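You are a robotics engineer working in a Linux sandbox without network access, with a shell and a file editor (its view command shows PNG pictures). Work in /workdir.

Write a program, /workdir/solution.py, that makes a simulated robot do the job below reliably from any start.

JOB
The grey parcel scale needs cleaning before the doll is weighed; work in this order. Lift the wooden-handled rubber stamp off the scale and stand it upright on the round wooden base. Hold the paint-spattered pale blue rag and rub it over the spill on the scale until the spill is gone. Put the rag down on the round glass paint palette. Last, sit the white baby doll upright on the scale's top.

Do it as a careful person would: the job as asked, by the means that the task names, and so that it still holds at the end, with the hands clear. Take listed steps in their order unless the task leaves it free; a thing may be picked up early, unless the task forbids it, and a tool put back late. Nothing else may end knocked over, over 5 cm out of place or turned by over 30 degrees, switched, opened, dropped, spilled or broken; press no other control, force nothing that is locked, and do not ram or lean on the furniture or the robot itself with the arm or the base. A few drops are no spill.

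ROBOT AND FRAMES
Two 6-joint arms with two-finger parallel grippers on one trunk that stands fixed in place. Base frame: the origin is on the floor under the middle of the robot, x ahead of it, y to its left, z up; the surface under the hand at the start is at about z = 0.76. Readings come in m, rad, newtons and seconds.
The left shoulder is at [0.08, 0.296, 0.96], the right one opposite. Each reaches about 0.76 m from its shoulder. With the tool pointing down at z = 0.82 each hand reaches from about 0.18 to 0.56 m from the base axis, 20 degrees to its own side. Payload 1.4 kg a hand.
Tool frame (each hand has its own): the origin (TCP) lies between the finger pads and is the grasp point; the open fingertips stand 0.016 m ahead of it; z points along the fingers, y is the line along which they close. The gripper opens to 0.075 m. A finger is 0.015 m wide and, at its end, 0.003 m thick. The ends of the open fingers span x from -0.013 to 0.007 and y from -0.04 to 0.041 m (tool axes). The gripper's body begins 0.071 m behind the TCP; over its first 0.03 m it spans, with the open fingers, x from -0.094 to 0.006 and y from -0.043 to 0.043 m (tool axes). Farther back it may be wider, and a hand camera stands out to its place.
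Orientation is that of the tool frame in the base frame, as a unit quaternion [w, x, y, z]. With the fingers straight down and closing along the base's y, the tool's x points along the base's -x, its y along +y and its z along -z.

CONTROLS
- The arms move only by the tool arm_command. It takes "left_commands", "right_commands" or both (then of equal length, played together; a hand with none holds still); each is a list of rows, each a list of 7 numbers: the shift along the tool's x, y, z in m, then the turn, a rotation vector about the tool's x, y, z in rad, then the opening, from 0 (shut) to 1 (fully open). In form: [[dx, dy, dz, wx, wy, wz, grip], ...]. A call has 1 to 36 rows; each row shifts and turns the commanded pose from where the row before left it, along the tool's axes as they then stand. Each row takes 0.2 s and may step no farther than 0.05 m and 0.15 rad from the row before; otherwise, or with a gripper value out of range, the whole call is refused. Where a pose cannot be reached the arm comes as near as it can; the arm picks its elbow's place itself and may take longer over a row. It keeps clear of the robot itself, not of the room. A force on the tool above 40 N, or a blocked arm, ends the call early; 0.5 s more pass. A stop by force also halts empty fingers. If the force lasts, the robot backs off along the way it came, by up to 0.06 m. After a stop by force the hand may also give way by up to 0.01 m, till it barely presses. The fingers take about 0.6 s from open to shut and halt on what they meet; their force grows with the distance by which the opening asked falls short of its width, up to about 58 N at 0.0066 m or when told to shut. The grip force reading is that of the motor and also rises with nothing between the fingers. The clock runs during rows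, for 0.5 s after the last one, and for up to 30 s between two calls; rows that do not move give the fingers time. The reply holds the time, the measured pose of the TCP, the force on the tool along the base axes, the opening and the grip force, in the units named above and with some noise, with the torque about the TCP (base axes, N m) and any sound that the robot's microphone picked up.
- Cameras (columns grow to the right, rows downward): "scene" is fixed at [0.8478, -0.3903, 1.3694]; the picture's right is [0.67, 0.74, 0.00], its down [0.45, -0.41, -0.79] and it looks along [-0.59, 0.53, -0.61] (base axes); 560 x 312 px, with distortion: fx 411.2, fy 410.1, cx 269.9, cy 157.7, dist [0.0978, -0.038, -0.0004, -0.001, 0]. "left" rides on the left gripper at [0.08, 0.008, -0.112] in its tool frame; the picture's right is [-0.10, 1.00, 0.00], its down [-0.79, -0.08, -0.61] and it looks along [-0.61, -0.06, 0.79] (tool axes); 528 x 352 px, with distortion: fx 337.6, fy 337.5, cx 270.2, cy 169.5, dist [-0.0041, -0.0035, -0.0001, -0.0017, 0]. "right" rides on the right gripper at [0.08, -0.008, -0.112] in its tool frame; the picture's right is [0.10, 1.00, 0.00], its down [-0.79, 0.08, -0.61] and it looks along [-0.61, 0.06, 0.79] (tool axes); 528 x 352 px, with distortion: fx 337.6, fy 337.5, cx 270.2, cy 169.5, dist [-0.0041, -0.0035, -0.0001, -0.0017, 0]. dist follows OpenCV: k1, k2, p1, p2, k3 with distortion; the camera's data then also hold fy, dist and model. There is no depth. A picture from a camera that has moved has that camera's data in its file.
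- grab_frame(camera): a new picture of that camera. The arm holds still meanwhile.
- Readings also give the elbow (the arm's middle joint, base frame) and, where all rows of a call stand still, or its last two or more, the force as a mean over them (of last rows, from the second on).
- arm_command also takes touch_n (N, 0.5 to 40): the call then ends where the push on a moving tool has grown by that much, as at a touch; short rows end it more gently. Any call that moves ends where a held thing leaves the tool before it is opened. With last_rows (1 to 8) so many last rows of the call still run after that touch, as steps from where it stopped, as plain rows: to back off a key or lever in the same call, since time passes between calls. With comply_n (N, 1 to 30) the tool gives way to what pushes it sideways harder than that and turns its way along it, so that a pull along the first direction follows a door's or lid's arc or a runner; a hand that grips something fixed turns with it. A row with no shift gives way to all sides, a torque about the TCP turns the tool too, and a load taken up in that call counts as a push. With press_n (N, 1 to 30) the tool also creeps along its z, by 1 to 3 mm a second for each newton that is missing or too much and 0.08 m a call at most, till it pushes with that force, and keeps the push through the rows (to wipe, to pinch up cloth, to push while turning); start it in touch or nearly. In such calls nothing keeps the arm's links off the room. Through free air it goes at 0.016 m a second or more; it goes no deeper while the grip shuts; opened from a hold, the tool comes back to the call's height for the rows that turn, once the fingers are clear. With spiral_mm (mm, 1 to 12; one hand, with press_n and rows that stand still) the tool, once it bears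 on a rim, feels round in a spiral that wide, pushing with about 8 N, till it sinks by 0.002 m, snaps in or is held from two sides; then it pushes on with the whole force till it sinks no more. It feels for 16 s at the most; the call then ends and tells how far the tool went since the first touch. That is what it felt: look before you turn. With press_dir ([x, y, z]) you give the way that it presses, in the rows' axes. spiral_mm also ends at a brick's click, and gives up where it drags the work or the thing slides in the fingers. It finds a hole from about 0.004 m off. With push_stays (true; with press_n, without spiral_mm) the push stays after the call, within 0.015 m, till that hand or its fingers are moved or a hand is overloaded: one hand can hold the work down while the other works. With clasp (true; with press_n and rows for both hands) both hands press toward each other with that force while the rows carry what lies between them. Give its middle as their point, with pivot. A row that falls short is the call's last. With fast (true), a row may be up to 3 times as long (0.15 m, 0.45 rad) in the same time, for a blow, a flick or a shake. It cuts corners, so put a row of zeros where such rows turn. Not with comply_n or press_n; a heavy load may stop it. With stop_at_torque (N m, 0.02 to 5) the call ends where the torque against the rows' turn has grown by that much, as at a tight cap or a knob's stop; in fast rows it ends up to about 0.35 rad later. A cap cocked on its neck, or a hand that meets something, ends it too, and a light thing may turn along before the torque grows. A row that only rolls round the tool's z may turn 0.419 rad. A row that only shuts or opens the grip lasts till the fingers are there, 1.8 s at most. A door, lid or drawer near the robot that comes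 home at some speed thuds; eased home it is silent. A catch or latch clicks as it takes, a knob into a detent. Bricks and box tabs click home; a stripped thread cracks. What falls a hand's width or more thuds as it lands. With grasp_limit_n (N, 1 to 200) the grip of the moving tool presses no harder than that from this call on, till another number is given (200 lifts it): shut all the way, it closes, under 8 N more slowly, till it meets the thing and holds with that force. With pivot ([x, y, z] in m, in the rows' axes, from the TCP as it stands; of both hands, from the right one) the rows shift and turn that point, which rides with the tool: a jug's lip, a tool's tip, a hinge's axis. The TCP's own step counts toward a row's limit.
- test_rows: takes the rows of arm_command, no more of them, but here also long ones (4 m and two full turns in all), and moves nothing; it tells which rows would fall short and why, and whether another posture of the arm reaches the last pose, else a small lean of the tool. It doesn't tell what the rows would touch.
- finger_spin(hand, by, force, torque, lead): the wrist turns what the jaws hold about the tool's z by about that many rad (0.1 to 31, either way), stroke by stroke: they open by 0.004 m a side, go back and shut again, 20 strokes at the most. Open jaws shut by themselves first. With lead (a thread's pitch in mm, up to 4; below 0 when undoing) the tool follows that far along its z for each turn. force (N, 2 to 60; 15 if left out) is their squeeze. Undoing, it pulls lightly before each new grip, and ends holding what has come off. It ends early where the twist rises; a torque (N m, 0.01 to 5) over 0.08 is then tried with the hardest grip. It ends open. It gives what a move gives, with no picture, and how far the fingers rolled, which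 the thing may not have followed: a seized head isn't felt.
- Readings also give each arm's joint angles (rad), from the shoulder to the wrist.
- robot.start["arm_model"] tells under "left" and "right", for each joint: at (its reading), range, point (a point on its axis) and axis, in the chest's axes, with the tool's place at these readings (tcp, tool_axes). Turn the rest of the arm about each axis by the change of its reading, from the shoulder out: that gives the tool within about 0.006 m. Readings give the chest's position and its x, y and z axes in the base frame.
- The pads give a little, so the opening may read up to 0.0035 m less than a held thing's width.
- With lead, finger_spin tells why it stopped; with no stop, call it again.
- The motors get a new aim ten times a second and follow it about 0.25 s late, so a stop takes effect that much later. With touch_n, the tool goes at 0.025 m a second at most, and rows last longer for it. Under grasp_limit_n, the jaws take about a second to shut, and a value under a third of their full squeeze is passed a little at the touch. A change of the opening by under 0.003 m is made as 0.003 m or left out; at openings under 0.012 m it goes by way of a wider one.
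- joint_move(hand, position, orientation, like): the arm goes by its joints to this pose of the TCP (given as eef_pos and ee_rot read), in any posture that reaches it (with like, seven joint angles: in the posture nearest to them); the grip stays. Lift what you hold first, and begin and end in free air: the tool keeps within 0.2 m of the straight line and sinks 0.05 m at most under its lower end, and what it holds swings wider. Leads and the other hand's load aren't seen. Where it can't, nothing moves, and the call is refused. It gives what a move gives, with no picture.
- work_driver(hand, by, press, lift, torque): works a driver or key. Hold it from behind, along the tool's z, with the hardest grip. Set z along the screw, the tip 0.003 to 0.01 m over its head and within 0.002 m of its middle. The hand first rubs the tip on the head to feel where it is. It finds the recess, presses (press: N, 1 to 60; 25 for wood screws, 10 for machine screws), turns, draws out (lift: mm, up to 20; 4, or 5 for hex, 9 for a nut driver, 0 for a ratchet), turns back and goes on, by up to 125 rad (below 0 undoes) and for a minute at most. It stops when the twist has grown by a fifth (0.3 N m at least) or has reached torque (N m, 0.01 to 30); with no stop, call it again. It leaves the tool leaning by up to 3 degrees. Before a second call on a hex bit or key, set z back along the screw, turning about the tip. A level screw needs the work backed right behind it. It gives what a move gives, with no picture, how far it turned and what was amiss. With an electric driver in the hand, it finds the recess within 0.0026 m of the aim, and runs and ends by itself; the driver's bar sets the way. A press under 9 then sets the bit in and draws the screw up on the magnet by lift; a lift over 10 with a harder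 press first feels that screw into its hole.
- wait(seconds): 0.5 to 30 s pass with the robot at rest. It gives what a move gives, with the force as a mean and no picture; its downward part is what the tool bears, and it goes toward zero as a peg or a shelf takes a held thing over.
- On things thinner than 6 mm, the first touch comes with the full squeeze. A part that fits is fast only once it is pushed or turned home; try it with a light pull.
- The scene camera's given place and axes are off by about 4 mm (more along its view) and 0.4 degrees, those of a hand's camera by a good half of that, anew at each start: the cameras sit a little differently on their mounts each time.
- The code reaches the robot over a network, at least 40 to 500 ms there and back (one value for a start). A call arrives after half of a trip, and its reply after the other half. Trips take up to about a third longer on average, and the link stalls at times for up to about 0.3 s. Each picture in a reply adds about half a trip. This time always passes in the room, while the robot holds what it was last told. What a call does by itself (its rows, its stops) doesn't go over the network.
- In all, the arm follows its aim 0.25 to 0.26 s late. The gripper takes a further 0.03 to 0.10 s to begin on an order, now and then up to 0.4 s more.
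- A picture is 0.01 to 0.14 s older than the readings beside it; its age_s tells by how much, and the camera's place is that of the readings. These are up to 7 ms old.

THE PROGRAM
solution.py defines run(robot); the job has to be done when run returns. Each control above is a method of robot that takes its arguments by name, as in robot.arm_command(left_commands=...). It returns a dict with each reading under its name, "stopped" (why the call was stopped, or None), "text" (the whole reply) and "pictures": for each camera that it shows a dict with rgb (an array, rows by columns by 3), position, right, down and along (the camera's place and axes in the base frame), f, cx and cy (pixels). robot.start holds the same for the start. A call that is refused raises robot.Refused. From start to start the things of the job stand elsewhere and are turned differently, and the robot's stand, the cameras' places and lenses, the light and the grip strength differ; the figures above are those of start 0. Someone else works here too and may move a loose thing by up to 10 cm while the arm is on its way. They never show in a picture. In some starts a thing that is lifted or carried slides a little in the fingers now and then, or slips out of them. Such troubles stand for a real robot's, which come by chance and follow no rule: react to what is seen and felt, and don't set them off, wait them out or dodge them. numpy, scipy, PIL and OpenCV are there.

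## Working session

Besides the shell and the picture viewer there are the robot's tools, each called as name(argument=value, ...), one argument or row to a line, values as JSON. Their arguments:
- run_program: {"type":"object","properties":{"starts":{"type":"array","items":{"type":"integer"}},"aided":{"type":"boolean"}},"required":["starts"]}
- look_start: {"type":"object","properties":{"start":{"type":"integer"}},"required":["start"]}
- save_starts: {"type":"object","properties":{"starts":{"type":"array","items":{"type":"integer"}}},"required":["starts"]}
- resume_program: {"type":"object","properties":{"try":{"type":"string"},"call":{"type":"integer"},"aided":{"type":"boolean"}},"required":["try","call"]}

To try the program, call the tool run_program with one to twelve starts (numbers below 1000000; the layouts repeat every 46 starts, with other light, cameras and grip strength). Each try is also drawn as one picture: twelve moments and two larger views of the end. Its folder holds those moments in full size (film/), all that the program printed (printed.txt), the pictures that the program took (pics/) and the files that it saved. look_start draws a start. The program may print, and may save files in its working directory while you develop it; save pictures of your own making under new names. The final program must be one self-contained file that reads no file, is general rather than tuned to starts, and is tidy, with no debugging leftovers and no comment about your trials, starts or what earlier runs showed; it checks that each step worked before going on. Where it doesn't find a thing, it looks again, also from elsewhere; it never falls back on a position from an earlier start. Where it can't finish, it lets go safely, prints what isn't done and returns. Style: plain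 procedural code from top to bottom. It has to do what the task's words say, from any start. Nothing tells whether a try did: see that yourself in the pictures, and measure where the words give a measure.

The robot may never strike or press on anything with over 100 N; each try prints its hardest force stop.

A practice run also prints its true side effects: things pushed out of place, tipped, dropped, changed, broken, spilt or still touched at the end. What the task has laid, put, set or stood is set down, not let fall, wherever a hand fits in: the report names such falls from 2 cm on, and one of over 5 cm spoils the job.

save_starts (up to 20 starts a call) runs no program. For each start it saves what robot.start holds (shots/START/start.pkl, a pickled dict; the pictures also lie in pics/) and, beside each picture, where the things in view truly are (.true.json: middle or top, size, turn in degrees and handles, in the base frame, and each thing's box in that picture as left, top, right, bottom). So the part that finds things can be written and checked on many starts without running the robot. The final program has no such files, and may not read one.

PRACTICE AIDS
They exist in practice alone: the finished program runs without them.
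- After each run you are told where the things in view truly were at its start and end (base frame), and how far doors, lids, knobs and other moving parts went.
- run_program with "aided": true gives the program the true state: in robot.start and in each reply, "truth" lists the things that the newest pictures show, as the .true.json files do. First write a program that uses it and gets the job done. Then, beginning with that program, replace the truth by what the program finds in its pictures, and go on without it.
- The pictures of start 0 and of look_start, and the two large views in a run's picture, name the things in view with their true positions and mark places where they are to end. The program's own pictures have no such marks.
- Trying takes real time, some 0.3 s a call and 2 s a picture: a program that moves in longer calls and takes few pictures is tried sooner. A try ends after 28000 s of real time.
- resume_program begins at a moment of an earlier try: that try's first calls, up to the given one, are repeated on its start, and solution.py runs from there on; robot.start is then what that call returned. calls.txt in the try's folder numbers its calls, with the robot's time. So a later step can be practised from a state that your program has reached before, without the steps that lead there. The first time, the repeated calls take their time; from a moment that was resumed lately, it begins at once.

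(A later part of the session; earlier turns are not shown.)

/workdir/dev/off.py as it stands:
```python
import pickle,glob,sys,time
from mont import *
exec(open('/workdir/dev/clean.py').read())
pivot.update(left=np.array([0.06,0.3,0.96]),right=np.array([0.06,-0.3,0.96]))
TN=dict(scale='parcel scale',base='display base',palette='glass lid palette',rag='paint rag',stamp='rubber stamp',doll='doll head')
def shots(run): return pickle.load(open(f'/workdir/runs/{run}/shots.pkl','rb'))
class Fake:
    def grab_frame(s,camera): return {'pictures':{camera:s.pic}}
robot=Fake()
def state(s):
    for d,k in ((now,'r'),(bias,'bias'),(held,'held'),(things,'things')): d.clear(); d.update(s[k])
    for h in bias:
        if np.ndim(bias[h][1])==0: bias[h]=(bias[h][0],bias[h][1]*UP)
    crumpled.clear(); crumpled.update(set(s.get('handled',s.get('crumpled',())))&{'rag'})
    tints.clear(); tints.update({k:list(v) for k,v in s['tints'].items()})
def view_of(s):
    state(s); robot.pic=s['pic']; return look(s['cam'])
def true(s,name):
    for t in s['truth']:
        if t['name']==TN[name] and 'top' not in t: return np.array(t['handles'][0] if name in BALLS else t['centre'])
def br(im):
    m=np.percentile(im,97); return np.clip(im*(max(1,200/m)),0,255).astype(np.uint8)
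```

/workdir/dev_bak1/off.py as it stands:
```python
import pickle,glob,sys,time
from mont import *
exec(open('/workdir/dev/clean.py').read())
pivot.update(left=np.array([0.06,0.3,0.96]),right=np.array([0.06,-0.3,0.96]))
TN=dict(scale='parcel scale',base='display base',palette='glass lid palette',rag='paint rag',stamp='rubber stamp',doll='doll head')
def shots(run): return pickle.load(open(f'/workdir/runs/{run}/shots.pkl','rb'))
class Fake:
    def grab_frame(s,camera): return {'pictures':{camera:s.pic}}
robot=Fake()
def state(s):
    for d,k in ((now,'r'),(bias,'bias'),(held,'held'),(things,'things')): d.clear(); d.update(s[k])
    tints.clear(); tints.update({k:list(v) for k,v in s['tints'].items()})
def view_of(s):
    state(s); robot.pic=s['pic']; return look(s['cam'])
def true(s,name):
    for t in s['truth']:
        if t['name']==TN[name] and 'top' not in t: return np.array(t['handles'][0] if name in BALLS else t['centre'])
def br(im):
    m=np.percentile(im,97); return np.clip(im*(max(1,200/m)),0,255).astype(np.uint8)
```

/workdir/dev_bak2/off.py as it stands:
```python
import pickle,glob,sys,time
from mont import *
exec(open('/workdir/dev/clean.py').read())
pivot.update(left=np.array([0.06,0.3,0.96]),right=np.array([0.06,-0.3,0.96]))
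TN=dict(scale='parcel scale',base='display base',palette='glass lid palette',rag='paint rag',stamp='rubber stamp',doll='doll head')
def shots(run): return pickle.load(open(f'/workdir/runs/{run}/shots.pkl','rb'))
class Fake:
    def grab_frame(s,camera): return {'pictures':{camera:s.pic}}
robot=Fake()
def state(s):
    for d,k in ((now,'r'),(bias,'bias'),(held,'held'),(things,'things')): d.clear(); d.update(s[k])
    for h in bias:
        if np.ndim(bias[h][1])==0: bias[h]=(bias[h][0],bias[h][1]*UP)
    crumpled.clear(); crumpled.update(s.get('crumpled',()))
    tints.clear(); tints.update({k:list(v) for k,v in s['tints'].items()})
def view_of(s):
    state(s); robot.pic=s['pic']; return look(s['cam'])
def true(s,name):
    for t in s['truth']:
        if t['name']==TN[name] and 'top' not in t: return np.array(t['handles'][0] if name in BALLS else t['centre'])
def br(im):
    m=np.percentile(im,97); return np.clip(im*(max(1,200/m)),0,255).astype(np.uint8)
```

run_program(
  starts=[2438,2439,2441,2444,2449,2455],
  aided=true,
)

```text
start 2438: the program ran to its end; ended at 311 s after 225 calls; force stops 0; side effects: none; picture: runs/026_start2438/film.png
truly, at the start (base frame, m): rubber stamp middle [0.349, 0.114, 0.817], turned -11.0 degrees; display base top [0.501, -0.034, 0.771], turned 106.0 degrees; paint rag middle [0.253, 0.358, 0.761], its own corners [[0.143, 0.451, 0.761], [0.158, 0.254, 0.761], [0.356, 0.268, 0.761], [0.341, 0.465, 0.761]], 100% lying open; glass lid palette middle [0.493, 0.36, 0.768], turned -159.0 degrees; baby doll middle [0.23, -0.223, 0.795], turned -106.0 degrees; parcel scale pan top [0.298, 0.12, 0.778], turned -90.0 degrees; parcel scale tare button middle [0.194, 0.065, 0.779], slid to -0.0 (shut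 0.0, open 0.002); doll head middle [0.232, -0.224, 0.86], turned to 0.0 degrees (shut 0.0, open 90.0); doll left arm middle [0.257, -0.195, 0.805], turned to -0.0 degrees (shut 0.0, open 60.0); parcel scale middle [0.28, 0.12, 0.769], turned -90.0 degrees; doll left leg middle [0.267, -0.207, 0.771], turned to 0.0 degrees (shut 0.0, open 80.0); doll right arm middle [0.238, -0.261, 0.805], turned to -0.0 degrees (shut 0.0, open 60.0); silicone finger cap middle [0.448, 0.508, 0.767], turned 161.0 degrees; display base middle [0.501, -0.034, 0.766], turned 106.0 degrees; doll right leg middle [0.253, -0.256, 0.771], turned to 0.0 degrees (shut 0.0, open 80.0); silicone finger cap middle [0.5, 0.523, 0.767], turned -137.0 degrees
truly, at the end (base frame, m): rubber stamp middle [0.496, -0.025, 0.811], turned -34.0 degrees; display base top [0.501, -0.034, 0.771], turned 106.0 degrees; paint rag middle [0.495, 0.358, 0.788], its own corners [[0.538, 0.35, 0.774], [0.461, 0.338, 0.784], [0.451, 0.351, 0.774], [0.543, 0.378, 0.785]], 23% lying open; glass lid palette middle [0.493, 0.36, 0.768], turned -159.0 degrees; baby doll middle [0.3, 0.116, 0.813], turned -88.0 degrees; parcel scale pan top [0.298, 0.12, 0.778], turned -90.0 degrees; silicone finger cap middle [0.448, 0.508, 0.767], turned 161.0 degrees; doll left arm middle [0.316, 0.152, 0.823], turned to -0.0 degrees (shut 0.0, open 60.0); doll head middle [0.302, 0.116, 0.878], turned to -0.1 degrees (shut 0.0, open 90.0); doll left leg middle [0.33, 0.143, 0.789], turned to 0.0 degrees (shut 0.0, open 80.0); silicone finger cap middle [0.5, 0.523, 0.767], turned -137.0 degrees; parcel scale middle [0.28, 0.12, 0.769], turned -90.0 degrees; doll right arm middle [0.319, 0.082, 0.823], turned to -0.0 degrees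 (shut 0.0, open 60.0); doll right leg middle [0.332, 0.092, 0.789], turned to 0.0 degrees (shut 0.0, open 80.0); silicone finger cap middle [0.53, 0.601, 0.767], turned -161.0 degrees
truly, parts that move: parcel scale tare button slides from 0 (shut) to 2 (open) mm: -0 at the start, -0 to -0 on the way, -0 at the end; doll head turns from 0 (shut) to 90 (open) degrees: 0 at the start, -0.1 to 0 on the way, -0.1 at the end; doll left arm turns from 0 (shut) to 60 (open) degrees: -0 at the start, -0 to -0 on the way, -0 at the end; doll left leg turns from 0 (shut) to 80 (open) degrees: 0 at the start, 0 to 0 on the way, 0 at the end; doll right arm turns from 0 (shut) to 60 (open) degrees: -0 at the start, -0 to -0 on the way, -0 at the end; doll right leg turns from 0 (shut) to 80 (open) degrees: 0 at the start, 0 to 0 on the way, 0 at the end
Done: find the things
Done: stand the stamp on the wooden base
Done: wipe the spill off the scale
Done: put the rag on the palette
Done: sit the doll on the scale

start 2439: the program ran to its end; ended at 295 s after 211 calls; force stops 0; side effects: none; picture: runs/026_start2439/film.png
truly, at the start (base frame, m): rubber stamp middle [0.347, 0.186, 0.817], turned -154.0 degrees; display base top [0.509, -0.013, 0.771], turned 155.0 degrees; paint rag middle [0.253, 0.408, 0.761], its own corners [[0.143, 0.501, 0.761], [0.158, 0.304, 0.761], [0.356, 0.318, 0.761], [0.341, 0.515, 0.761]], 100% lying open; glass lid palette middle [0.486, 0.399, 0.768], turned 27.0 degrees; baby doll middle [0.287, -0.097, 0.795], turned 143.0 degrees; parcel scale pan top [0.298, 0.17, 0.778], turned -90.0 degrees; doll head middle [0.286, -0.099, 0.86], turned to -0.0 degrees (shut 0.0, open 90.0); doll right arm middle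 [0.248, -0.091, 0.805], turned to -0.0 degrees (shut 0.0, open 60.0); doll left arm middle [0.304, -0.133, 0.805], turned to -0.0 degrees (shut 0.0, open 60.0); doll right leg middle [0.248, -0.106, 0.771], turned to -0.0 degrees (shut 0.0, open 80.0); doll left leg middle [0.289, -0.137, 0.771], turned to 0.0 degrees (shut 0.0, open 80.0); parcel scale middle [0.28, 0.17, 0.769], turned -90.0 degrees; display base middle [0.509, -0.013, 0.766], turned 155.0 degrees; silicone finger cap middle [0.448, 0.557, 0.767], turned 161.0 degrees; moss bag middle [0.529, 0.14, 0.77]; silicone finger cap middle [0.5, 0.573, 0.767], turned -137.0 degrees
truly, at the end (base frame, m): rubber stamp middle [0.51, -0.013, 0.811], turned 179.0 degrees; paint rag middle [0.495, 0.377, 0.786], its own corners [[0.548, 0.386, 0.771], [0.459, 0.359, 0.774], [0.462, 0.407, 0.776], [0.555, 0.416, 0.77]], 23% lying open; glass lid palette middle [0.486, 0.399, 0.768], turned 27.0 degrees; baby doll middle [0.303, 0.181, 0.813], turned 165.0 degrees; parcel scale pan top [0.298, 0.17, 0.778], turned -90.0 degrees; doll head middle [0.302, 0.179, 0.878], turned to -0.1 degrees (shut 0.0, open 90.0); doll right arm middle [0.264, 0.172, 0.823], turned to -0.0 degrees (shut 0.0, open 60.0); silicone finger cap middle [0.448, 0.557, 0.767], turned 161.0 degrees; doll left arm middle [0.331, 0.154, 0.823], turned to -0.0 degrees (shut 0.0, open 60.0); doll right leg middle [0.27, 0.157, 0.789], turned to 0.0 degrees (shut 0.0, open 80.0); parcel scale middle [0.28, 0.17, 0.769], turned -90.0 degrees; doll left leg middle [0.319, 0.144, 0.789], turned to 0.0 degrees (shut 0.0, open 80.0); silicone finger cap middle [0.5, 0.573, 0.767], turned -137.0 degrees; parcel scale tare button middle [0.194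, 0.115, 0.779], slid to -0.0 (shut 0.0, open 0.002); silicone finger cap middle [0.53, 0.651, 0.767], turned -161.0 degrees
truly, parts that move: doll head turns from 0 (shut) to 90 (open) degrees: -0 at the start, -0.1 to -0 on the way, -0.1 at the end; doll right arm turns from 0 (shut) to 60 (open) degrees: -0 at the start, -0 to -0 on the way, -0 at the end; doll left arm turns from 0 (shut) to 60 (open) degrees: -0 at the start, -0 to -0 on the way, -0 at the end; doll right leg turns from 0 (shut) to 80 (open) degrees: -0 at the start, -0 to -0 on the way, 0 at the end; doll left leg turns from 0 (shut) to 80 (open) degrees: 0 at the start, 0 to 0 on the way, 0 at the end; parcel scale tare button slides from 0 (shut) to 2 (open) mm: -0 at the start, -0 to -0 on the way, -0 at the end; glue gun trigger turns from 0 (shut) to 17 (open) degrees: -0 at the start, -0 to -0 on the way, -0 at the end; glue gun stand turns from 70 (shut) to 0 (open) degrees: 0 at the start, 0 to 0 on the way, 0 at the end
Done: find the things
Done: stand the stamp on the wooden base
Done: wipe the spill off the scale
Done: put the rag on the palette
Done: sit the doll on the scale

start 2441: the program ran to its end; ended at 258 s after 198 calls; force stops 0; side effects: none; picture: runs/026_start2441/film.png
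truly, at the start (base frame, m): rubber stamp middle [0.346, 0.081, 0.817], turned 130.0 degrees; display base top [0.458, -0.197, 0.771], turned 18.0 degrees; paint rag middle [0.253, 0.308, 0.761], its own corners [[0.143, 0.401, 0.761], [0.158, 0.204, 0.761], [0.356, 0.218, 0.761], [0.341, 0.415, 0.761]], 100% lying open; glass lid palette middle [0.502, 0.33, 0.768], turned -99.0 degrees; baby doll middle [0.303, -0.243, 0.795], turned 2.0 degrees; parcel scale pan top [0.298, 0.07, 0.778], turned -90.0 degrees; parcel scale middle [0.28, 0.07, 0.769], turned -90.0 degrees; doll head middle [0.303, -0.241, 0.86], turned to 0.0 degrees (shut 0.0, open 90.0); parcel scale tare button middle [0.194, 0.015, 0.779], slid to -0.0 (shut 0.0, open 0.002); doll left arm middle [0.268, -0.226, 0.805], turned to -0.0 degrees (shut 0.0, open 60.0); doll right arm middle [0.337, -0.224, 0.805], turned to -0.0 degrees (shut 0.0, open 60.0); doll left leg middle [0.277, -0.213, 0.771], turned to -0.0 degrees (shut 0.0, open 80.0); doll right leg middle [0.327, -0.211, 0.771], turned to -0.0 degrees (shut 0.0, open 80.0); moss bag middle [0.529, 0.04, 0.77]; glue trimming middle [0.602, 0.138, 0.761], its own corners [[0.588, 0.15, 0.761], [0.603, 0.132, 0.761], [0.614, 0.13, 0.761], [0.616, 0.137, 0.761]], 100% lying open; display base middle [0.458, -0.197, 0.766], turned 18.0 degrees
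truly, at the end (base frame, m): rubber stamp middle [0.445, -0.193, 0.811], turned 58.0 degrees; display base top [0.458, -0.197, 0.771], turned 18.0 degrees; paint rag middle [0.496, 0.339, 0.787], its own corners [[0.442, 0.269, 0.768], [0.492, 0.316, 0.777], [0.59, 0.335, 0.774], [0.521, 0.372, 0.776]], 26% lying open; glass lid palette middle [0.502, 0.33, 0.768], turned -99.0 degrees; baby doll middle [0.297, 0.067, 0.813], turned 46.0 degrees; parcel scale pan top [0.298, 0.07, 0.778], turned -90.0 degrees; silicone finger cap middle [0.448, 0.457, 0.767], turned 161.0 degrees; silicone finger cap middle [0.5, 0.473, 0.767], turned -137.0 degrees; silicone finger cap middle [0.53, 0.551, 0.767], turned -161.0 degrees; display base middle [0.458, -0.197, 0.766], turned 18.0 degrees; doll right arm middle [0.308, 0.105, 0.823], turned to -0.0 degrees (shut 0.0, open 60.0); doll right leg middle [0.293, 0.107, 0.789], turned to -0.0 degrees (shut 0.0, open 80.0); doll head middle [0.296, 0.069, 0.878], turned to -0.1 degrees (shut 0.0, open 90.0); glue gun trigger middle [0.563, 0.599, 0.777], turned to -0.0 degrees (shut 0.0, open 17.0); loaded glue stick middle [0.533, 0.686, 0.777], slid to 0.0 (shut 0.0, open 0.11); hot glue gun middle [0.579, 0.592, 0.777], turned -30.0 degrees
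truly, parts that move: doll head turns from 0 (shut) to 90 (open) degrees: 0 at the start, -0.1 to 0 on the way, -0.1 at the end; parcel scale tare button slides from 0 (shut) to 2 (open) mm: -0 at the start, -0 to -0 on the way, -0 at the end; doll left arm turns from 0 (shut) to 60 (open) degrees: -0 at the start, -0 to -0 on the way, -0 at the end; doll right arm turns from 0 (shut) to 60 (open) degrees: -0 at the start, -0 to -0 on the way, -0 at the end; doll left leg turns from 0 (shut) to 80 (open) degrees: -0 at the start, -0 to -0 on the way, -0 at the end; doll right leg turns from 0 (shut) to 80 (open) degrees: -0 at the start, -0 to -0 on the way, -0 at the end; glue gun trigger turns from 0 (shut) to 17 (open) degrees: -0 at the start, -0 to -0 on the way, -0 at the end; loaded glue stick slides from 0 (shut) to 110 (open) mm: 0 at the start, 0 to 0 on the way, 0 at the end
Done: find the things
Done: stand the stamp on the wooden base
Done: wipe the spill off the scale
Done: put the rag on the palette
Done: sit the doll on the scale

start 2444: the program ran to its end; ended at 331 s after 293 calls; force stops 0; side effects: none; picture: runs/026_start2444/film.png
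truly, at the start (base frame, m): rubber stamp middle [0.334, 0.117, 0.817], turned 106.0 degrees; display base top [0.496, -0.093, 0.771], turned -20.0 degrees; paint rag middle [0.253, 0.358, 0.761], its own corners [[0.143, 0.451, 0.761], [0.158, 0.254, 0.761], [0.356, 0.268, 0.761], [0.341, 0.465, 0.761]], 100% lying open; glass lid palette middle [0.501, 0.324, 0.768], turned -178.0 degrees; baby doll middle [0.277, -0.239, 0.795], turned 72.0 degrees; parcel scale pan top [0.298, 0.12, 0.778], turned -90.0 degrees; parcel scale tare button middle [0.194, 0.065, 0.779], slid to -0.0 (shut 0.0, open 0.002); doll right arm middle [0.271, -0.2, 0.805], turned to -0.0 degrees (shut 0.0, open 60.0); doll head middle [0.275, -0.238, 0.86], turned to -0.0 degrees (shut 0.0, open 90.0); parcel scale middle [0.28, 0.12, 0.769], turned -90.0 degrees; doll right leg middle [0.256, -0.205, 0.771], turned to -0.0 degrees (shut 0.0, open 80.0); doll left arm middle [0.249, -0.266, 0.805], turned to -0.0 degrees (shut 0.0, open 60.0); doll left leg middle [0.239, -0.253, 0.771], turned to -0.0 degrees (shut 0.0, open 80.0); display base middle [0.496, -0.093, 0.766], turned -20.0 degrees; moss bag middle [0.529, 0.09, 0.77]; silicone finger cap middle [0.448, 0.507, 0.767], turned 161.0 degrees
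truly, at the end (base frame, m): rubber stamp middle [0.495, -0.095, 0.811], turned 76.0 degrees; display base top [0.496, -0.093, 0.771], turned -20.0 degrees; paint rag middle [0.501, 0.335, 0.787], its own corners [[0.527, 0.336, 0.776], [0.451, 0.343, 0.774], [0.508, 0.342, 0.777], [0.559, 0.383, 0.769]], 21% lying open; glass lid palette middle [0.501, 0.324, 0.768], turned -178.0 degrees; baby doll middle [0.3, 0.129, 0.813], turned 114.0 degrees; parcel scale pan top [0.298, 0.12, 0.778], turned -90.0 degrees; silicone finger cap middle [0.448, 0.507, 0.767], turned 161.0 degrees; doll head middle [0.298, 0.129, 0.878], turned to 0.1 degrees (shut 0.0, open 90.0); doll right leg middle [0.261, 0.14, 0.789], turned to 0.0 degrees (shut 0.0, open 80.0); silicone finger cap middle [0.5, 0.523, 0.767], turned -137.0 degrees; parcel scale middle [0.28, 0.12, 0.769], turned -90.0 degrees; doll left arm middle [0.297, 0.09, 0.823], turned to -0.0 degrees (shut 0.0, open 60.0); doll left leg middle [0.281, 0.094, 0.789], turned to 0.0 degrees (shut 0.0, open 80.0); silicone finger cap middle [0.53, 0.601, 0.767], turned -161.0 degrees; parcel scale tare button middle [0.194, 0.065, 0.779], slid to -0.0 (shut 0.0, open 0.002); glue gun trigger middle [0.563, 0.649, 0.777], turned to -0.0 degrees (shut 0.0, open 17.0)
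truly, parts that move: parcel scale tare button slides from 0 (shut) to 2 (open) mm: -0 at the start, -0 to -0 on the way, -0 at the end; doll right arm turns from 0 (shut) to 60 (open) degrees: -0 at the start, -0 to -0 on the way, -0 at the end; doll head turns from 0 (shut) to 90 (open) degrees: -0 at the start, -0 to 0.1 on the way, 0.1 at the end; doll right leg turns from 0 (shut) to 80 (open) degrees: -0 at the start, -0 to -0 on the way, 0 at the end; doll left arm turns from 0 (shut) to 60 (open) degrees: -0 at the start, -0 to -0 on the way, -0 at the end; doll left leg turns from 0 (shut) to 80 (open) degrees: -0 at the start, -0 to -0 on the way, 0 at the end; glue gun trigger turns from 0 (shut) to 17 (open) degrees: -0 at the start, -0 to -0 on the way, -0 at the end
Done: find the things
Done: stand the stamp on the wooden base
Done: wipe the spill off the scale
Done: put the rag on the palette
Done: sit the doll on the scale

start 2449: the program ran to its end; ended at 337 s after 281 calls; force stops 0; side effects: none; picture: runs/026_start2449/film.png
truly, at the start (base frame, m): rubber stamp middle [0.342, 0.062, 0.817], turned 57.0 degrees; display base top [0.498, -0.195, 0.771], turned -130.0 degrees; paint rag middle [0.253, 0.308, 0.761], its own corners [[0.143, 0.401, 0.761], [0.158, 0.204, 0.761], [0.356, 0.218, 0.761], [0.341, 0.415, 0.761]], 100% lying open; glass lid palette middle [0.515, 0.254, 0.768], turned 176.0 degrees; baby doll middle [0.269, -0.201, 0.795], turned 130.0 degrees; parcel scale pan top [0.298, 0.07, 0.778], turned -90.0 degrees; doll head middle [0.267, -0.202, 0.86], turned to -0.0 degrees (shut 0.0, open 90.0); parcel scale tare button middle [0.194, 0.015, 0.779], slid to -0.0 (shut 0.0, open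 0.002); parcel scale middle [0.28, 0.07, 0.769], turned -90.0 degrees; doll right arm middle [0.233, -0.186, 0.805], turned to -0.0 degrees (shut 0.0, open 60.0); doll right leg middle [0.229, -0.202, 0.771], turned to -0.0 degrees (shut 0.0, open 80.0); doll left arm middle [0.277, -0.239, 0.805], turned to -0.0 degrees (shut 0.0, open 60.0); doll left leg middle [0.261, -0.241, 0.771], turned to -0.0 degrees (shut 0.0, open 80.0); moss bag middle [0.529, 0.04, 0.77]; glue trimming middle [0.602, 0.138, 0.761], its own corners [[0.588, 0.15, 0.761], [0.603, 0.132, 0.761], [0.614, 0.13, 0.761], [0.616, 0.137, 0.761]], 100% lying open; silicone finger cap middle [0.448, 0.457, 0.767], turned 161.0 degrees
truly, at the end (base frame, m): rubber stamp middle [0.491, -0.194, 0.811], turned 22.0 degrees; display base top [0.498, -0.195, 0.771], turned -130.0 degrees; paint rag middle [0.555, 0.223, 0.786], its own corners [[0.51, 0.234, 0.776], [0.508, 0.201, 0.774], [0.62, 0.225, 0.761], [0.593, 0.251, 0.769]], 20% lying open; glass lid palette middle [0.515, 0.254, 0.768], turned 176.0 degrees; baby doll middle [0.308, 0.064, 0.813], turned -152.0 degrees; parcel scale pan top [0.298, 0.07, 0.778], turned -90.0 degrees; silicone finger cap middle [0.448, 0.457, 0.767], turned 161.0 degrees; silicone finger cap middle [0.5, 0.473, 0.767], turned -137.0 degrees; doll head middle [0.309, 0.063, 0.878], turned to -0.0 degrees (shut 0.0, open 90.0); silicone finger cap middle [0.53, 0.551, 0.767], turned -161.0 degrees; doll left arm middle [0.347, 0.064, 0.823], turned to -0.0 degrees (shut 0.0, open 60.0); parcel scale middle [0.28, 0.07, 0.769], turned -90.0 degrees; doll right arm middle [0.286, 0.032, 0.823], turned to -0.0 degrees (shut 0.0, open 60.0); glue gun trigger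 middle [0.563, 0.599, 0.777], turned to -0.0 degrees (shut 0.0, open 17.0); doll left leg middle [0.345, 0.049, 0.789], turned to 0.0 degrees (shut 0.0, open 80.0); doll right leg middle [0.3, 0.025, 0.789], turned to 0.0 degrees (shut 0.0, open 80.0)
truly, parts that move: doll head turns from 0 (shut) to 90 (open) degrees: -0 at the start, -0 to -0 on the way, -0 at the end; parcel scale tare button slides from 0 (shut) to 2 (open) mm: -0 at the start, -0 to -0 on the way, -0 at the end; doll right arm turns from 0 (shut) to 60 (open) degrees: -0 at the start, -0 to -0 on the way, -0 at the end; doll right leg turns from 0 (shut) to 80 (open) degrees: -0 at the start, -0 to -0 on the way, 0 at the end; doll left arm turns from 0 (shut) to 60 (open) degrees: -0 at the start, -0 to -0 on the way, -0 at the end; doll left leg turns from 0 (shut) to 80 (open) degrees: -0 at the start, -0 to -0 on the way, 0 at the end; glue gun trigger turns from 0 (shut) to 17 (open) degrees: -0 at the start, -0 to -0 on the way, -0 at the end
Done: find the things
Done: stand the stamp on the wooden base
Done: wipe the spill off the scale
Done: put the rag on the palette
Done: sit the doll on the scale

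start 2455: the program ran to its end; ended at 410 s after 292 calls; force stops 0; side effects: none; picture: runs/026_start2455/film.png
truly, at the start (base frame, m): rubber stamp middle [0.339, 0.131, 0.817], turned 94.0 degrees; display base top [0.524, -0.14, 0.771], turned 81.0 degrees; paint rag middle [0.253, 0.358, 0.761], its own corners [[0.143, 0.451, 0.761], [0.158, 0.254, 0.761], [0.356, 0.268, 0.761], [0.341, 0.465, 0.761]], 100% lying open; glass lid palette middle [0.495, 0.369, 0.768], turned -13.0 degrees; baby doll middle [0.357, -0.217, 0.795], turned -52.0 degrees; parcel scale pan top [0.298, 0.12, 0.778], turned -90.0 degrees; doll head middle [0.359, -0.216, 0.86], turned to 0.0 degrees (shut 0.0, open 90.0); doll left arm middle [0.35, -0.178, 0.805], turned to -0.0 degrees (shut 0.0, open 60.0); parcel scale tare button middle [0.194, 0.065, 0.779], slid to -0.0 (shut 0.0, open 0.002); parcel scale middle [0.28, 0.12, 0.769], turned -90.0 degrees; doll left leg middle [0.366, -0.178, 0.771], turned to -0.0 degrees (shut 0.0, open 80.0); doll right arm middle [0.393, -0.233, 0.805], turned to -0.0 degrees (shut 0.0, open 60.0); doll right leg middle [0.397, -0.218, 0.771], turned to -0.0 degrees (shut 0.0, open 80.0); display base middle [0.524, -0.14, 0.766], turned 81.0 degrees; moss bag middle [0.529, 0.09, 0.77]; silicone finger cap middle [0.448, 0.507, 0.767], turned 161.0 degrees
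truly, at the end (base frame, m): rubber stamp middle [0.518, -0.139, 0.811], turned 92.0 degrees; display base top [0.524, -0.14, 0.771], turned 81.0 degrees; paint rag middle [0.501, 0.38, 0.788], its own corners [[0.565, 0.419, 0.768], [0.464, 0.372, 0.775], [0.483, 0.368, 0.777], [0.531, 0.344, 0.774]], 21% lying open; glass lid palette middle [0.495, 0.369, 0.768], turned -13.0 degrees; baby doll middle [0.315, 0.121, 0.813], turned -9.0 degrees; parcel scale pan top [0.298, 0.12, 0.778], turned -90.0 degrees; silicone finger cap middle [0.448, 0.507, 0.767], turned 161.0 degrees; doll left arm middle [0.283, 0.144, 0.823], turned to -0.0 degrees (shut 0.0, open 60.0); doll head middle [0.315, 0.123, 0.878], turned to -0.2 degrees (shut 0.0, open 90.0); doll left leg middle [0.294, 0.155, 0.789], turned to 0.0 degrees (shut 0.0, open 80.0); doll right arm middle [0.352, 0.134, 0.823], turned to -0.0 degrees (shut 0.0, open 60.0); doll right leg middle [0.345, 0.148, 0.789], turned to 0.0 degrees (shut 0.0, open 80.0); silicone finger cap middle [0.5, 0.523, 0.767], turned -137.0 degrees; parcel scale middle [0.28, 0.12, 0.769], turned -90.0 degrees; silicone finger cap middle [0.53, 0.601, 0.767], turned -161.0 degrees; parcel scale tare button middle [0.194, 0.065, 0.779], slid to -0.0 (shut 0.0, open 0.002)
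truly, parts that move: doll head turns from 0 (shut) to 90 (open) degrees: 0 at the start, -0.2 to 0.1 on the way, -0.2 at the end; doll left arm turns from 0 (shut) to 60 (open) degrees: -0 at the start, -0 to -0 on the way, -0 at the end; parcel scale tare button slides from 0 (shut) to 2 (open) mm: -0 at the start, -0 to -0 on the way, -0 at the end; doll left leg turns from 0 (shut) to 80 (open) degrees: -0 at the start, -0 to -0 on the way, 0 at the end; doll right arm turns from 0 (shut) to 60 (open) degrees: -0 at the start, -0 to -0 on the way, -0 at the end; doll right leg turns from 0 (shut) to 80 (open) degrees: -0 at the start, -0 to -0 on the way, 0 at the end; glue gun trigger turns from 0 (shut) to 17 (open) degrees: -0 at the start, -0 to -0 on the way, -0 at the end
Done: find the things
Done: stand the stamp on the wooden base
Done: wipe the spill off the scale
Done: put the rag on the palette
Done: sit the doll on the scale
```

```bash
cd /workdir/runs; for s in 2438 2439 2441 2444 2449 2455; do echo == $s; grep -E "WRONG|MOVED|STOP|MISS|SOUND|< (grasp|has_moved True|rub|take_rag|stands_on|lies_on)" 026_start$s/log.txt | cut -c1-130 | sed 's/rubber stamp:.*//' ; done | head -220
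```

```text
== 2438
  35.7  WRONG stamp grasp [0.046, -0.02, 0.0]
  39.6  < grasp False tcp [0.382, 0.074, 0.929] op 0.075 0.0 Fz 2.2 
  63.2  < grasp True tcp [0.345, 0.12, 0.839] op 0.0301 26.7 Fz -0.3 
  67.7   WRONG base carry [0.086, -0.001, 0.0]
  74.3   < has_moved True 
 101.9  < stands_on True tcp [0.379, -0.098, 0.98] op 0.0748 0.1 Fz 1.3
 122.3  MOVED paint rag [0.253 0.358 0.761] -> [0.255 0.353 0.767] None None
 130.9 < take_rag True tcp [0.258, 0.363, 0.945] op 0.0024 8.7 Fz -2.1
 147.3  WRONG scale rag [-0.043, -0.019, 0.0]
 153.3  < has_moved True 
 153.3 < rub False tcp [0.252, 0.112, 0.822] op 0.0024 8.7 Fz 1.1
 209.6 < rub True tcp [0.318, 0.112, 0.796] op 0.0024 8.3 Fz 6.4
 231.7   MISS palette #34 scene  r [0] other 0.24 shift None err None 0.1s
 240.9  < lies_on_palette True tcp [0.396, 0.357, 0.976] op 0.075 0.1 Fz 2.0
 273.5  < grasp True tcp [0.229, -0.216, 0.857] op 0.0544 28.4 Fz -0.3 
 278.4   WRONG scale carry [0.026, -0.086, 0.0]
 282.0   < has_moved True 
 305.1  < stands_on True tcp [0.226, 0.019, 0.978] op 0.075 0.1 Fz 1.7
== 2439
  35.8  WRONG stamp grasp [-0.02, 0.046, 0.0]
  40.4  < grasp False tcp [0.302, 0.189, 0.92] op 0.0749 0.1 Fz 2.5 
  70.1  < grasp True tcp [0.34, 0.192, 0.844] op 0.0298 28.7 Fz 0.4 
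 102.7  < stands_on True tcp [0.376, -0.1, 0.977] op 0.0746 0.1 Fz -2.9
 123.2  MOVED paint rag [0.253 0.408 0.761] -> [0.256 0.405 0.767] None None
 131.9 < take_rag True tcp [0.252, 0.41, 0.945] op 0.0026 11.6 Fz -2.2
 184.0 < rub True tcp [0.309, 0.155, 0.801] op 0.0026 11.0 Fz 6.7
 201.6  WRONG palette rag [0.045, -0.043, 0.0]
 207.3  < has_moved True 
 224.2   MISS palette #32 left  r [0] other 0.31 shift None err None 0.2s
 224.2  < lies_on_palette True tcp [0.393, 0.369, 0.978] op 0.0746 0.0 Fz 3.1
 234.3  WRONG doll grasp [-0.031, -0.043, 0.0]
 237.8  < grasp False tcp [0.216, -0.178, 0.935] op 0.0746 0.1 Fz 3.2 
 261.2  < grasp True tcp [0.286, -0.092, 0.856] op 0.0534 27.3 Fz 0.0 
 289.1  < stands_on True tcp [0.219, 0.04, 0.98] op 0.0746 0.1 Fz 3.1
== 2441
  35.9  WRONG stamp grasp [-0.043, -0.026, 0.0]
  39.0  < grasp False tcp [0.292, 0.032, 0.933] op 0.0749 0.0 Fz 2.7 
  58.5   MOVED rubber stamp [0.346 0.081 0.817] -> [0.342 0.084 0.817] 130.0 0
  62.2  < grasp True tcp [0.34, 0.082, 0.839] op 0.03 26.3 Fz -0.8 
  88.8  < stands_on True tcp [0.372, -0.223, 0.977] op 0.0749 0.1 Fz -2.4
  91.9  WRONG rag take [0.05, -0.052, 0.0]
 100.8   MISS rag #21 scene  r [0] other 0.29 shift None err None 0.2s
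 108.3  MOVED paint rag [0.253 0.308 0.761] -> [0.247 0.307 0.765] None None
 116.9 < take_rag True tcp [0.255, 0.289, 0.947] op 0.0022 59.3 Fz -1.3
 166.2 < rub True tcp [0.314, 0.039, 0.799] op 0.0022 59.0 Fz 7.5
 190.6  MOVED paint rag [0.5   0.331 0.786] -> [0.496 0.339 0.787] None None
 196.3  < lies_on_palette True tcp [0.401, 0.311, 0.98] op 0.0749 0.2 Fz 1.2
 219.4  < grasp True tcp [0.3, -0.242, 0.854] op 0.054 28.5 Fz 1.4 
 221.8   WRONG scale carry [0.054, 0.06, 0.0]
 225.1    MISS scale #37 right  r [0] other 0.0 shift None err None 0.4s
 231.5   < has_moved True 
 252.7  < stands_on True tcp [0.232, -0.013, 0.98] op 0.0749 0.1 Fz -1.8
== 2444
  32.0  WRONG stamp grasp [0.043, -0.026, 0.0]
  35.1  < grasp False tcp [0.36, 0.062, 0.937] op 0.0749 0.2 Fz 0.9 
  57.0  < grasp True tcp [0.336, 0.125, 0.834] op 0.0298 25.9 Fz 0.3 
  61.9   WRONG base carry [0.077, -0.009, 0.0]
  66.4   < has_moved True 
  91.5  < stands_on True tcp [0.389, -0.142, 0.979] op 0.0749 0.0 Fz 1.7
  95.2  WRONG rag take [0.025, -0.082, 0.0]
 104.7  < has_moved True 
 120.7  MOVED paint rag [0.253 0.358 0.761] -> [0.253 0.357 0.766] None None
 125.5 < take_rag True tcp [0.253, 0.378, 0.945] op 0.0019 59.0 Fz -1.6
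 171.5 < rub True tcp [0.323, 0.113, 0.8] op 0.0019 59.1 Fz 6.5
 200.8  < lies_on_palette True tcp [0.399, 0.332, 0.974] op 0.0749 0.0 Fz 2.9
 227.4  < grasp True tcp [0.272, -0.231, 0.852] op 0.0541 28.9 Fz -0.2 
 228.8   WRONG scale carry [0.074, 0.013, 0.0]
 232.1    MISS scale #44 right  r [0] other 0.1 shift None err None 0.4s
 233.9    MISS scale #45 right  r [0] other 0.32 shift None err None 0.4s
 236.2    MISS scale #46 right  r [0] other 0.0 shift None err None 0.3s
 238.6    MISS scale #47 right  r [0] other 0.17 shift None err None 0.4s
 241.8    MISS scale #48 right  r [0] other 0.0 shift None err None 0.4s
 243.6    MISS scale #49 right  r [0] other 0.23 shift None err None 0.4s
 245.8    MISS scale #50 right  r [0] other 0.0 shift None err None 0.3s
 248.4    MISS scale #51 right  r [0] other 0.01 shift None err None 0.4s
 250.2    MISS scale #52 right  r [0] other 0.11 shift None err None 0.4s
 252.6    MISS scale #53 right  r [0] other 0.0 shift None err None 0.4s
 277.3   MISS doll #55 right  r [0] other 0.33 shift None err None 0.5s
 277.3  < stands_on False tcp [0.228, 0.015, 0.975] op 0.0749 0.1 Fz 0.0
 291.8   MOVED baby doll [ 0.272 -0.238  0.795] -> [ 0.27  -0.234  0.795] 71.0 0
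 294.6  < grasp True tcp [0.268, -0.228, 0.853] op 0.0541 28.8 Fz -0.2 
 303.7   < has_moved True 
 326.2  < stands_on True tcp [0.227, 0.017, 0.978] op 0.0749 0.1 Fz 2.6
== 2449
  46.3  < grasp True tcp [0.337, 0.067, 0.833] op 0.0297 28.2 Fz 1.9 
  51.4   WRONG base carry [-0.013, 0.086, 0.0]
  54.4   < has_moved True 
  81.1  < stands_on False tcp [0.395, -0.215, 0.98] op 0.0745 0.1 Fz -1.4
  96.2  < grasp True tcp [0.498, -0.192, 0.821] op 0.0297 27.7 Fz 1.8 
 123.4  < stands_on True tcp [0.385, -0.202, 0.979] op 0.0749 0.1 Fz 0.3
 128.6  WRONG rag take [0.022, 0.06, 0.0]
 141.8  < has_moved True 
 158.4  MOVED paint rag [0.253 0.308 0.761] -> [0.249 0.308 0.765] None None
 166.8 < take_rag True tcp [0.255, 0.323, 0.947] op 0.0024 12.8 Fz -1.4
 186.1  < has_moved True 
 186.1 < rub False tcp [0.294, 0.078, 0.821] op 0.0024 11.8 Fz 2.5
 235.7 < rub True tcp [0.316, 0.056, 0.802] op 0.0024 11.5 Fz 7.1
 253.4  WRONG palette rag [0.023, -0.039, 0.0]
 257.0   MISS palette #43 scene  r [0] other 0.39 shift None err None 0.1s
 259.6  MOVED paint rag [0.554 0.219 0.786] -> [0.555 0.224 0.785] None None
 265.2   MISS palette #44 left  r [0] other 0.38 shift None err None 0.2s
 265.2  < lies_on_palette True tcp [0.412, 0.248, 0.98] op 0.0749 0.1 Fz -1.7
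 274.8  WRONG doll grasp [-0.023, -0.067, 0.0]
 277.8   MISS doll #47 right  r [0] other 0.42 shift None err None 0.7s
 277.8  < grasp False tcp [0.219, -0.268, 0.949] op 0.0749 0.1 Fz 0.5 
 285.3   MISS doll #49 right  r [0] other 0.29 shift None err None 0.7s
 287.4   MISS doll #50 right  r [0] other 0.31 shift None err None 0.7s
 303.1  < grasp True tcp [0.253, -0.188, 0.858] op 0.0542 27.5 Fz 1.6 
 307.5   WRONG scale carry [0.01, -0.076, 0.0]
 310.9   < has_moved True 
 326.8   MOVED baby doll [0.304 0.067 0.814] -> [0.308 0.066 0.813] -151.0 0
 331.6  < stands_on True tcp [0.236, -0.009, 0.98] op 0.0749 0.2 Fz 1.2
== 2455
  37.9  WRONG stamp grasp [-0.029, -0.041, 0.0]
  41.9  < grasp False tcp [0.296, 0.074, 0.916] op 0.0751 0.1 Fz 2.1 
  70.4  < grasp True tcp [0.331, 0.14, 0.838] op 0.0301 27.0 Fz -0.2 
 104.2  < stands_on True tcp [0.4, -0.184, 0.979] op 0.0751 0.1 Fz 2.4
 108.0  WRONG rag take [0.014, -0.076, 0.0]
 119.9   MISS rag #21 scene  r [0] other 0.28 shift None err None 0.2s
 128.5  MOVED paint rag [0.253 0.358 0.761] -> [0.264 0.355 0.766] None None
 133.4 < take_rag True tcp [0.264, 0.373, 0.946] op 0.0022 55.5 Fz -1.5
 149.9  WRONG scale rag [-0.048, -0.075, 0.0]
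 156.9  < has_moved True 
 156.9 < rub False tcp [0.243, 0.058, 0.821] op 0.0022 55.0 Fz 1.6
 214.2 < rub True tcp [0.309, 0.13, 0.802] op 0.0022 55.1 Fz 7.0
 231.4  WRONG palette rag [0.055, -0.047, 0.0]
 236.7   MISS palette #33 scene  r [0] other 0.38 shift None err None 0.1s
 245.5  < lies_on_palette True tcp [0.393, 0.37, 0.978] op 0.0751 0.1 Fz -0.3
 256.1  WRONG doll grasp [0.075, -0.035, 0.0]
 259.5  < grasp False tcp [0.396, -0.261, 0.943] op 0.0751 0.1 Fz 0.7 
 280.4  < grasp True tcp [0.356, -0.207, 0.849] op 0.0538 25.8 Fz 1.4 
 283.2   WRONG scale carry [-0.053, 0.065, 0.0]
 287.4    MISS scale #43 right  r [0] other 0.39 shift None err None 0.4s
 289.9    MISS scale #44 right  r [0] other 0.27 shift None err None 0.4s
 293.0    MISS scale #45 right  r [0] other 0.0 shift None err None 0.4s
 295.6    MISS scale #46 right  r [0] other 0.0 shift None err None 0.4s
 298.5    MISS scale #47 right  r [0] other 0.01 shift None err None 0.4s
 301.9    MISS scale #48 right  r [0] other 0.19 shift None err None 0.4s
 304.5    MISS scale #49 right  r [0] other 0.07 shift None err None 0.5s
 307.5    MISS scale #50 right  r [0] other 0.21 shift None err None 0.5s
 341.2   MISS doll #52 right  r [0] other 0.37 shift None err None 0.5s
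 341.2  < stands_on False tcp [0.221, 0.021, 0.977] op 0.0749 0.0 Fz 1.6
 367.4  < grasp True tcp [0.357, -0.206, 0.852] op 0.054 26.5 Fz -0.1 
 378.3   < has_moved True 
 404.7  < stands_on True tcp [0.233, 0.017, 0.976] op 0.0751 0.1 Fz 0.3
```

```bash
cd /workdir/dev; cat pick.py; python pick.py 3 1.0 026_start2449:42,43,44 026_start2439:32 026_start2438:34 026_start2455:43 2>&1 | tail -3
```

```text
exec(open('/workdir/dev/off.py').read())
cols=int(sys.argv[1]); sc=float(sys.argv[2]); ims=[];labs=[]
for a in sys.argv[3:]:
    run,idx=a.split(':'); S=shots(run.replace('_','_start'))
    for i in idx.split(','): ims.append(S[int(i)]['pic']['rgb']); labs.append(f"{run} {i} {S[int(i)]['tag']}")
save('/workdir/dev/m2.png',montage(ims,cols,sc,labs))
                            ~~~~~^^^^^^^^^^^^^^^^^^^^^^^^^^^
  File "<string>", line 6, in shots
FileNotFoundError: [Errno 2] No such file or directory: '/workdir/runs/026_startstart2449/shots.pkl'
```

```bash
cd /workdir/dev; python pick.py 3 1.0 026_2449:42,43,44 026_2439:32 026_2438:34 026_2455:43 2>&1 | tail -3
```

```text
(no output)
```

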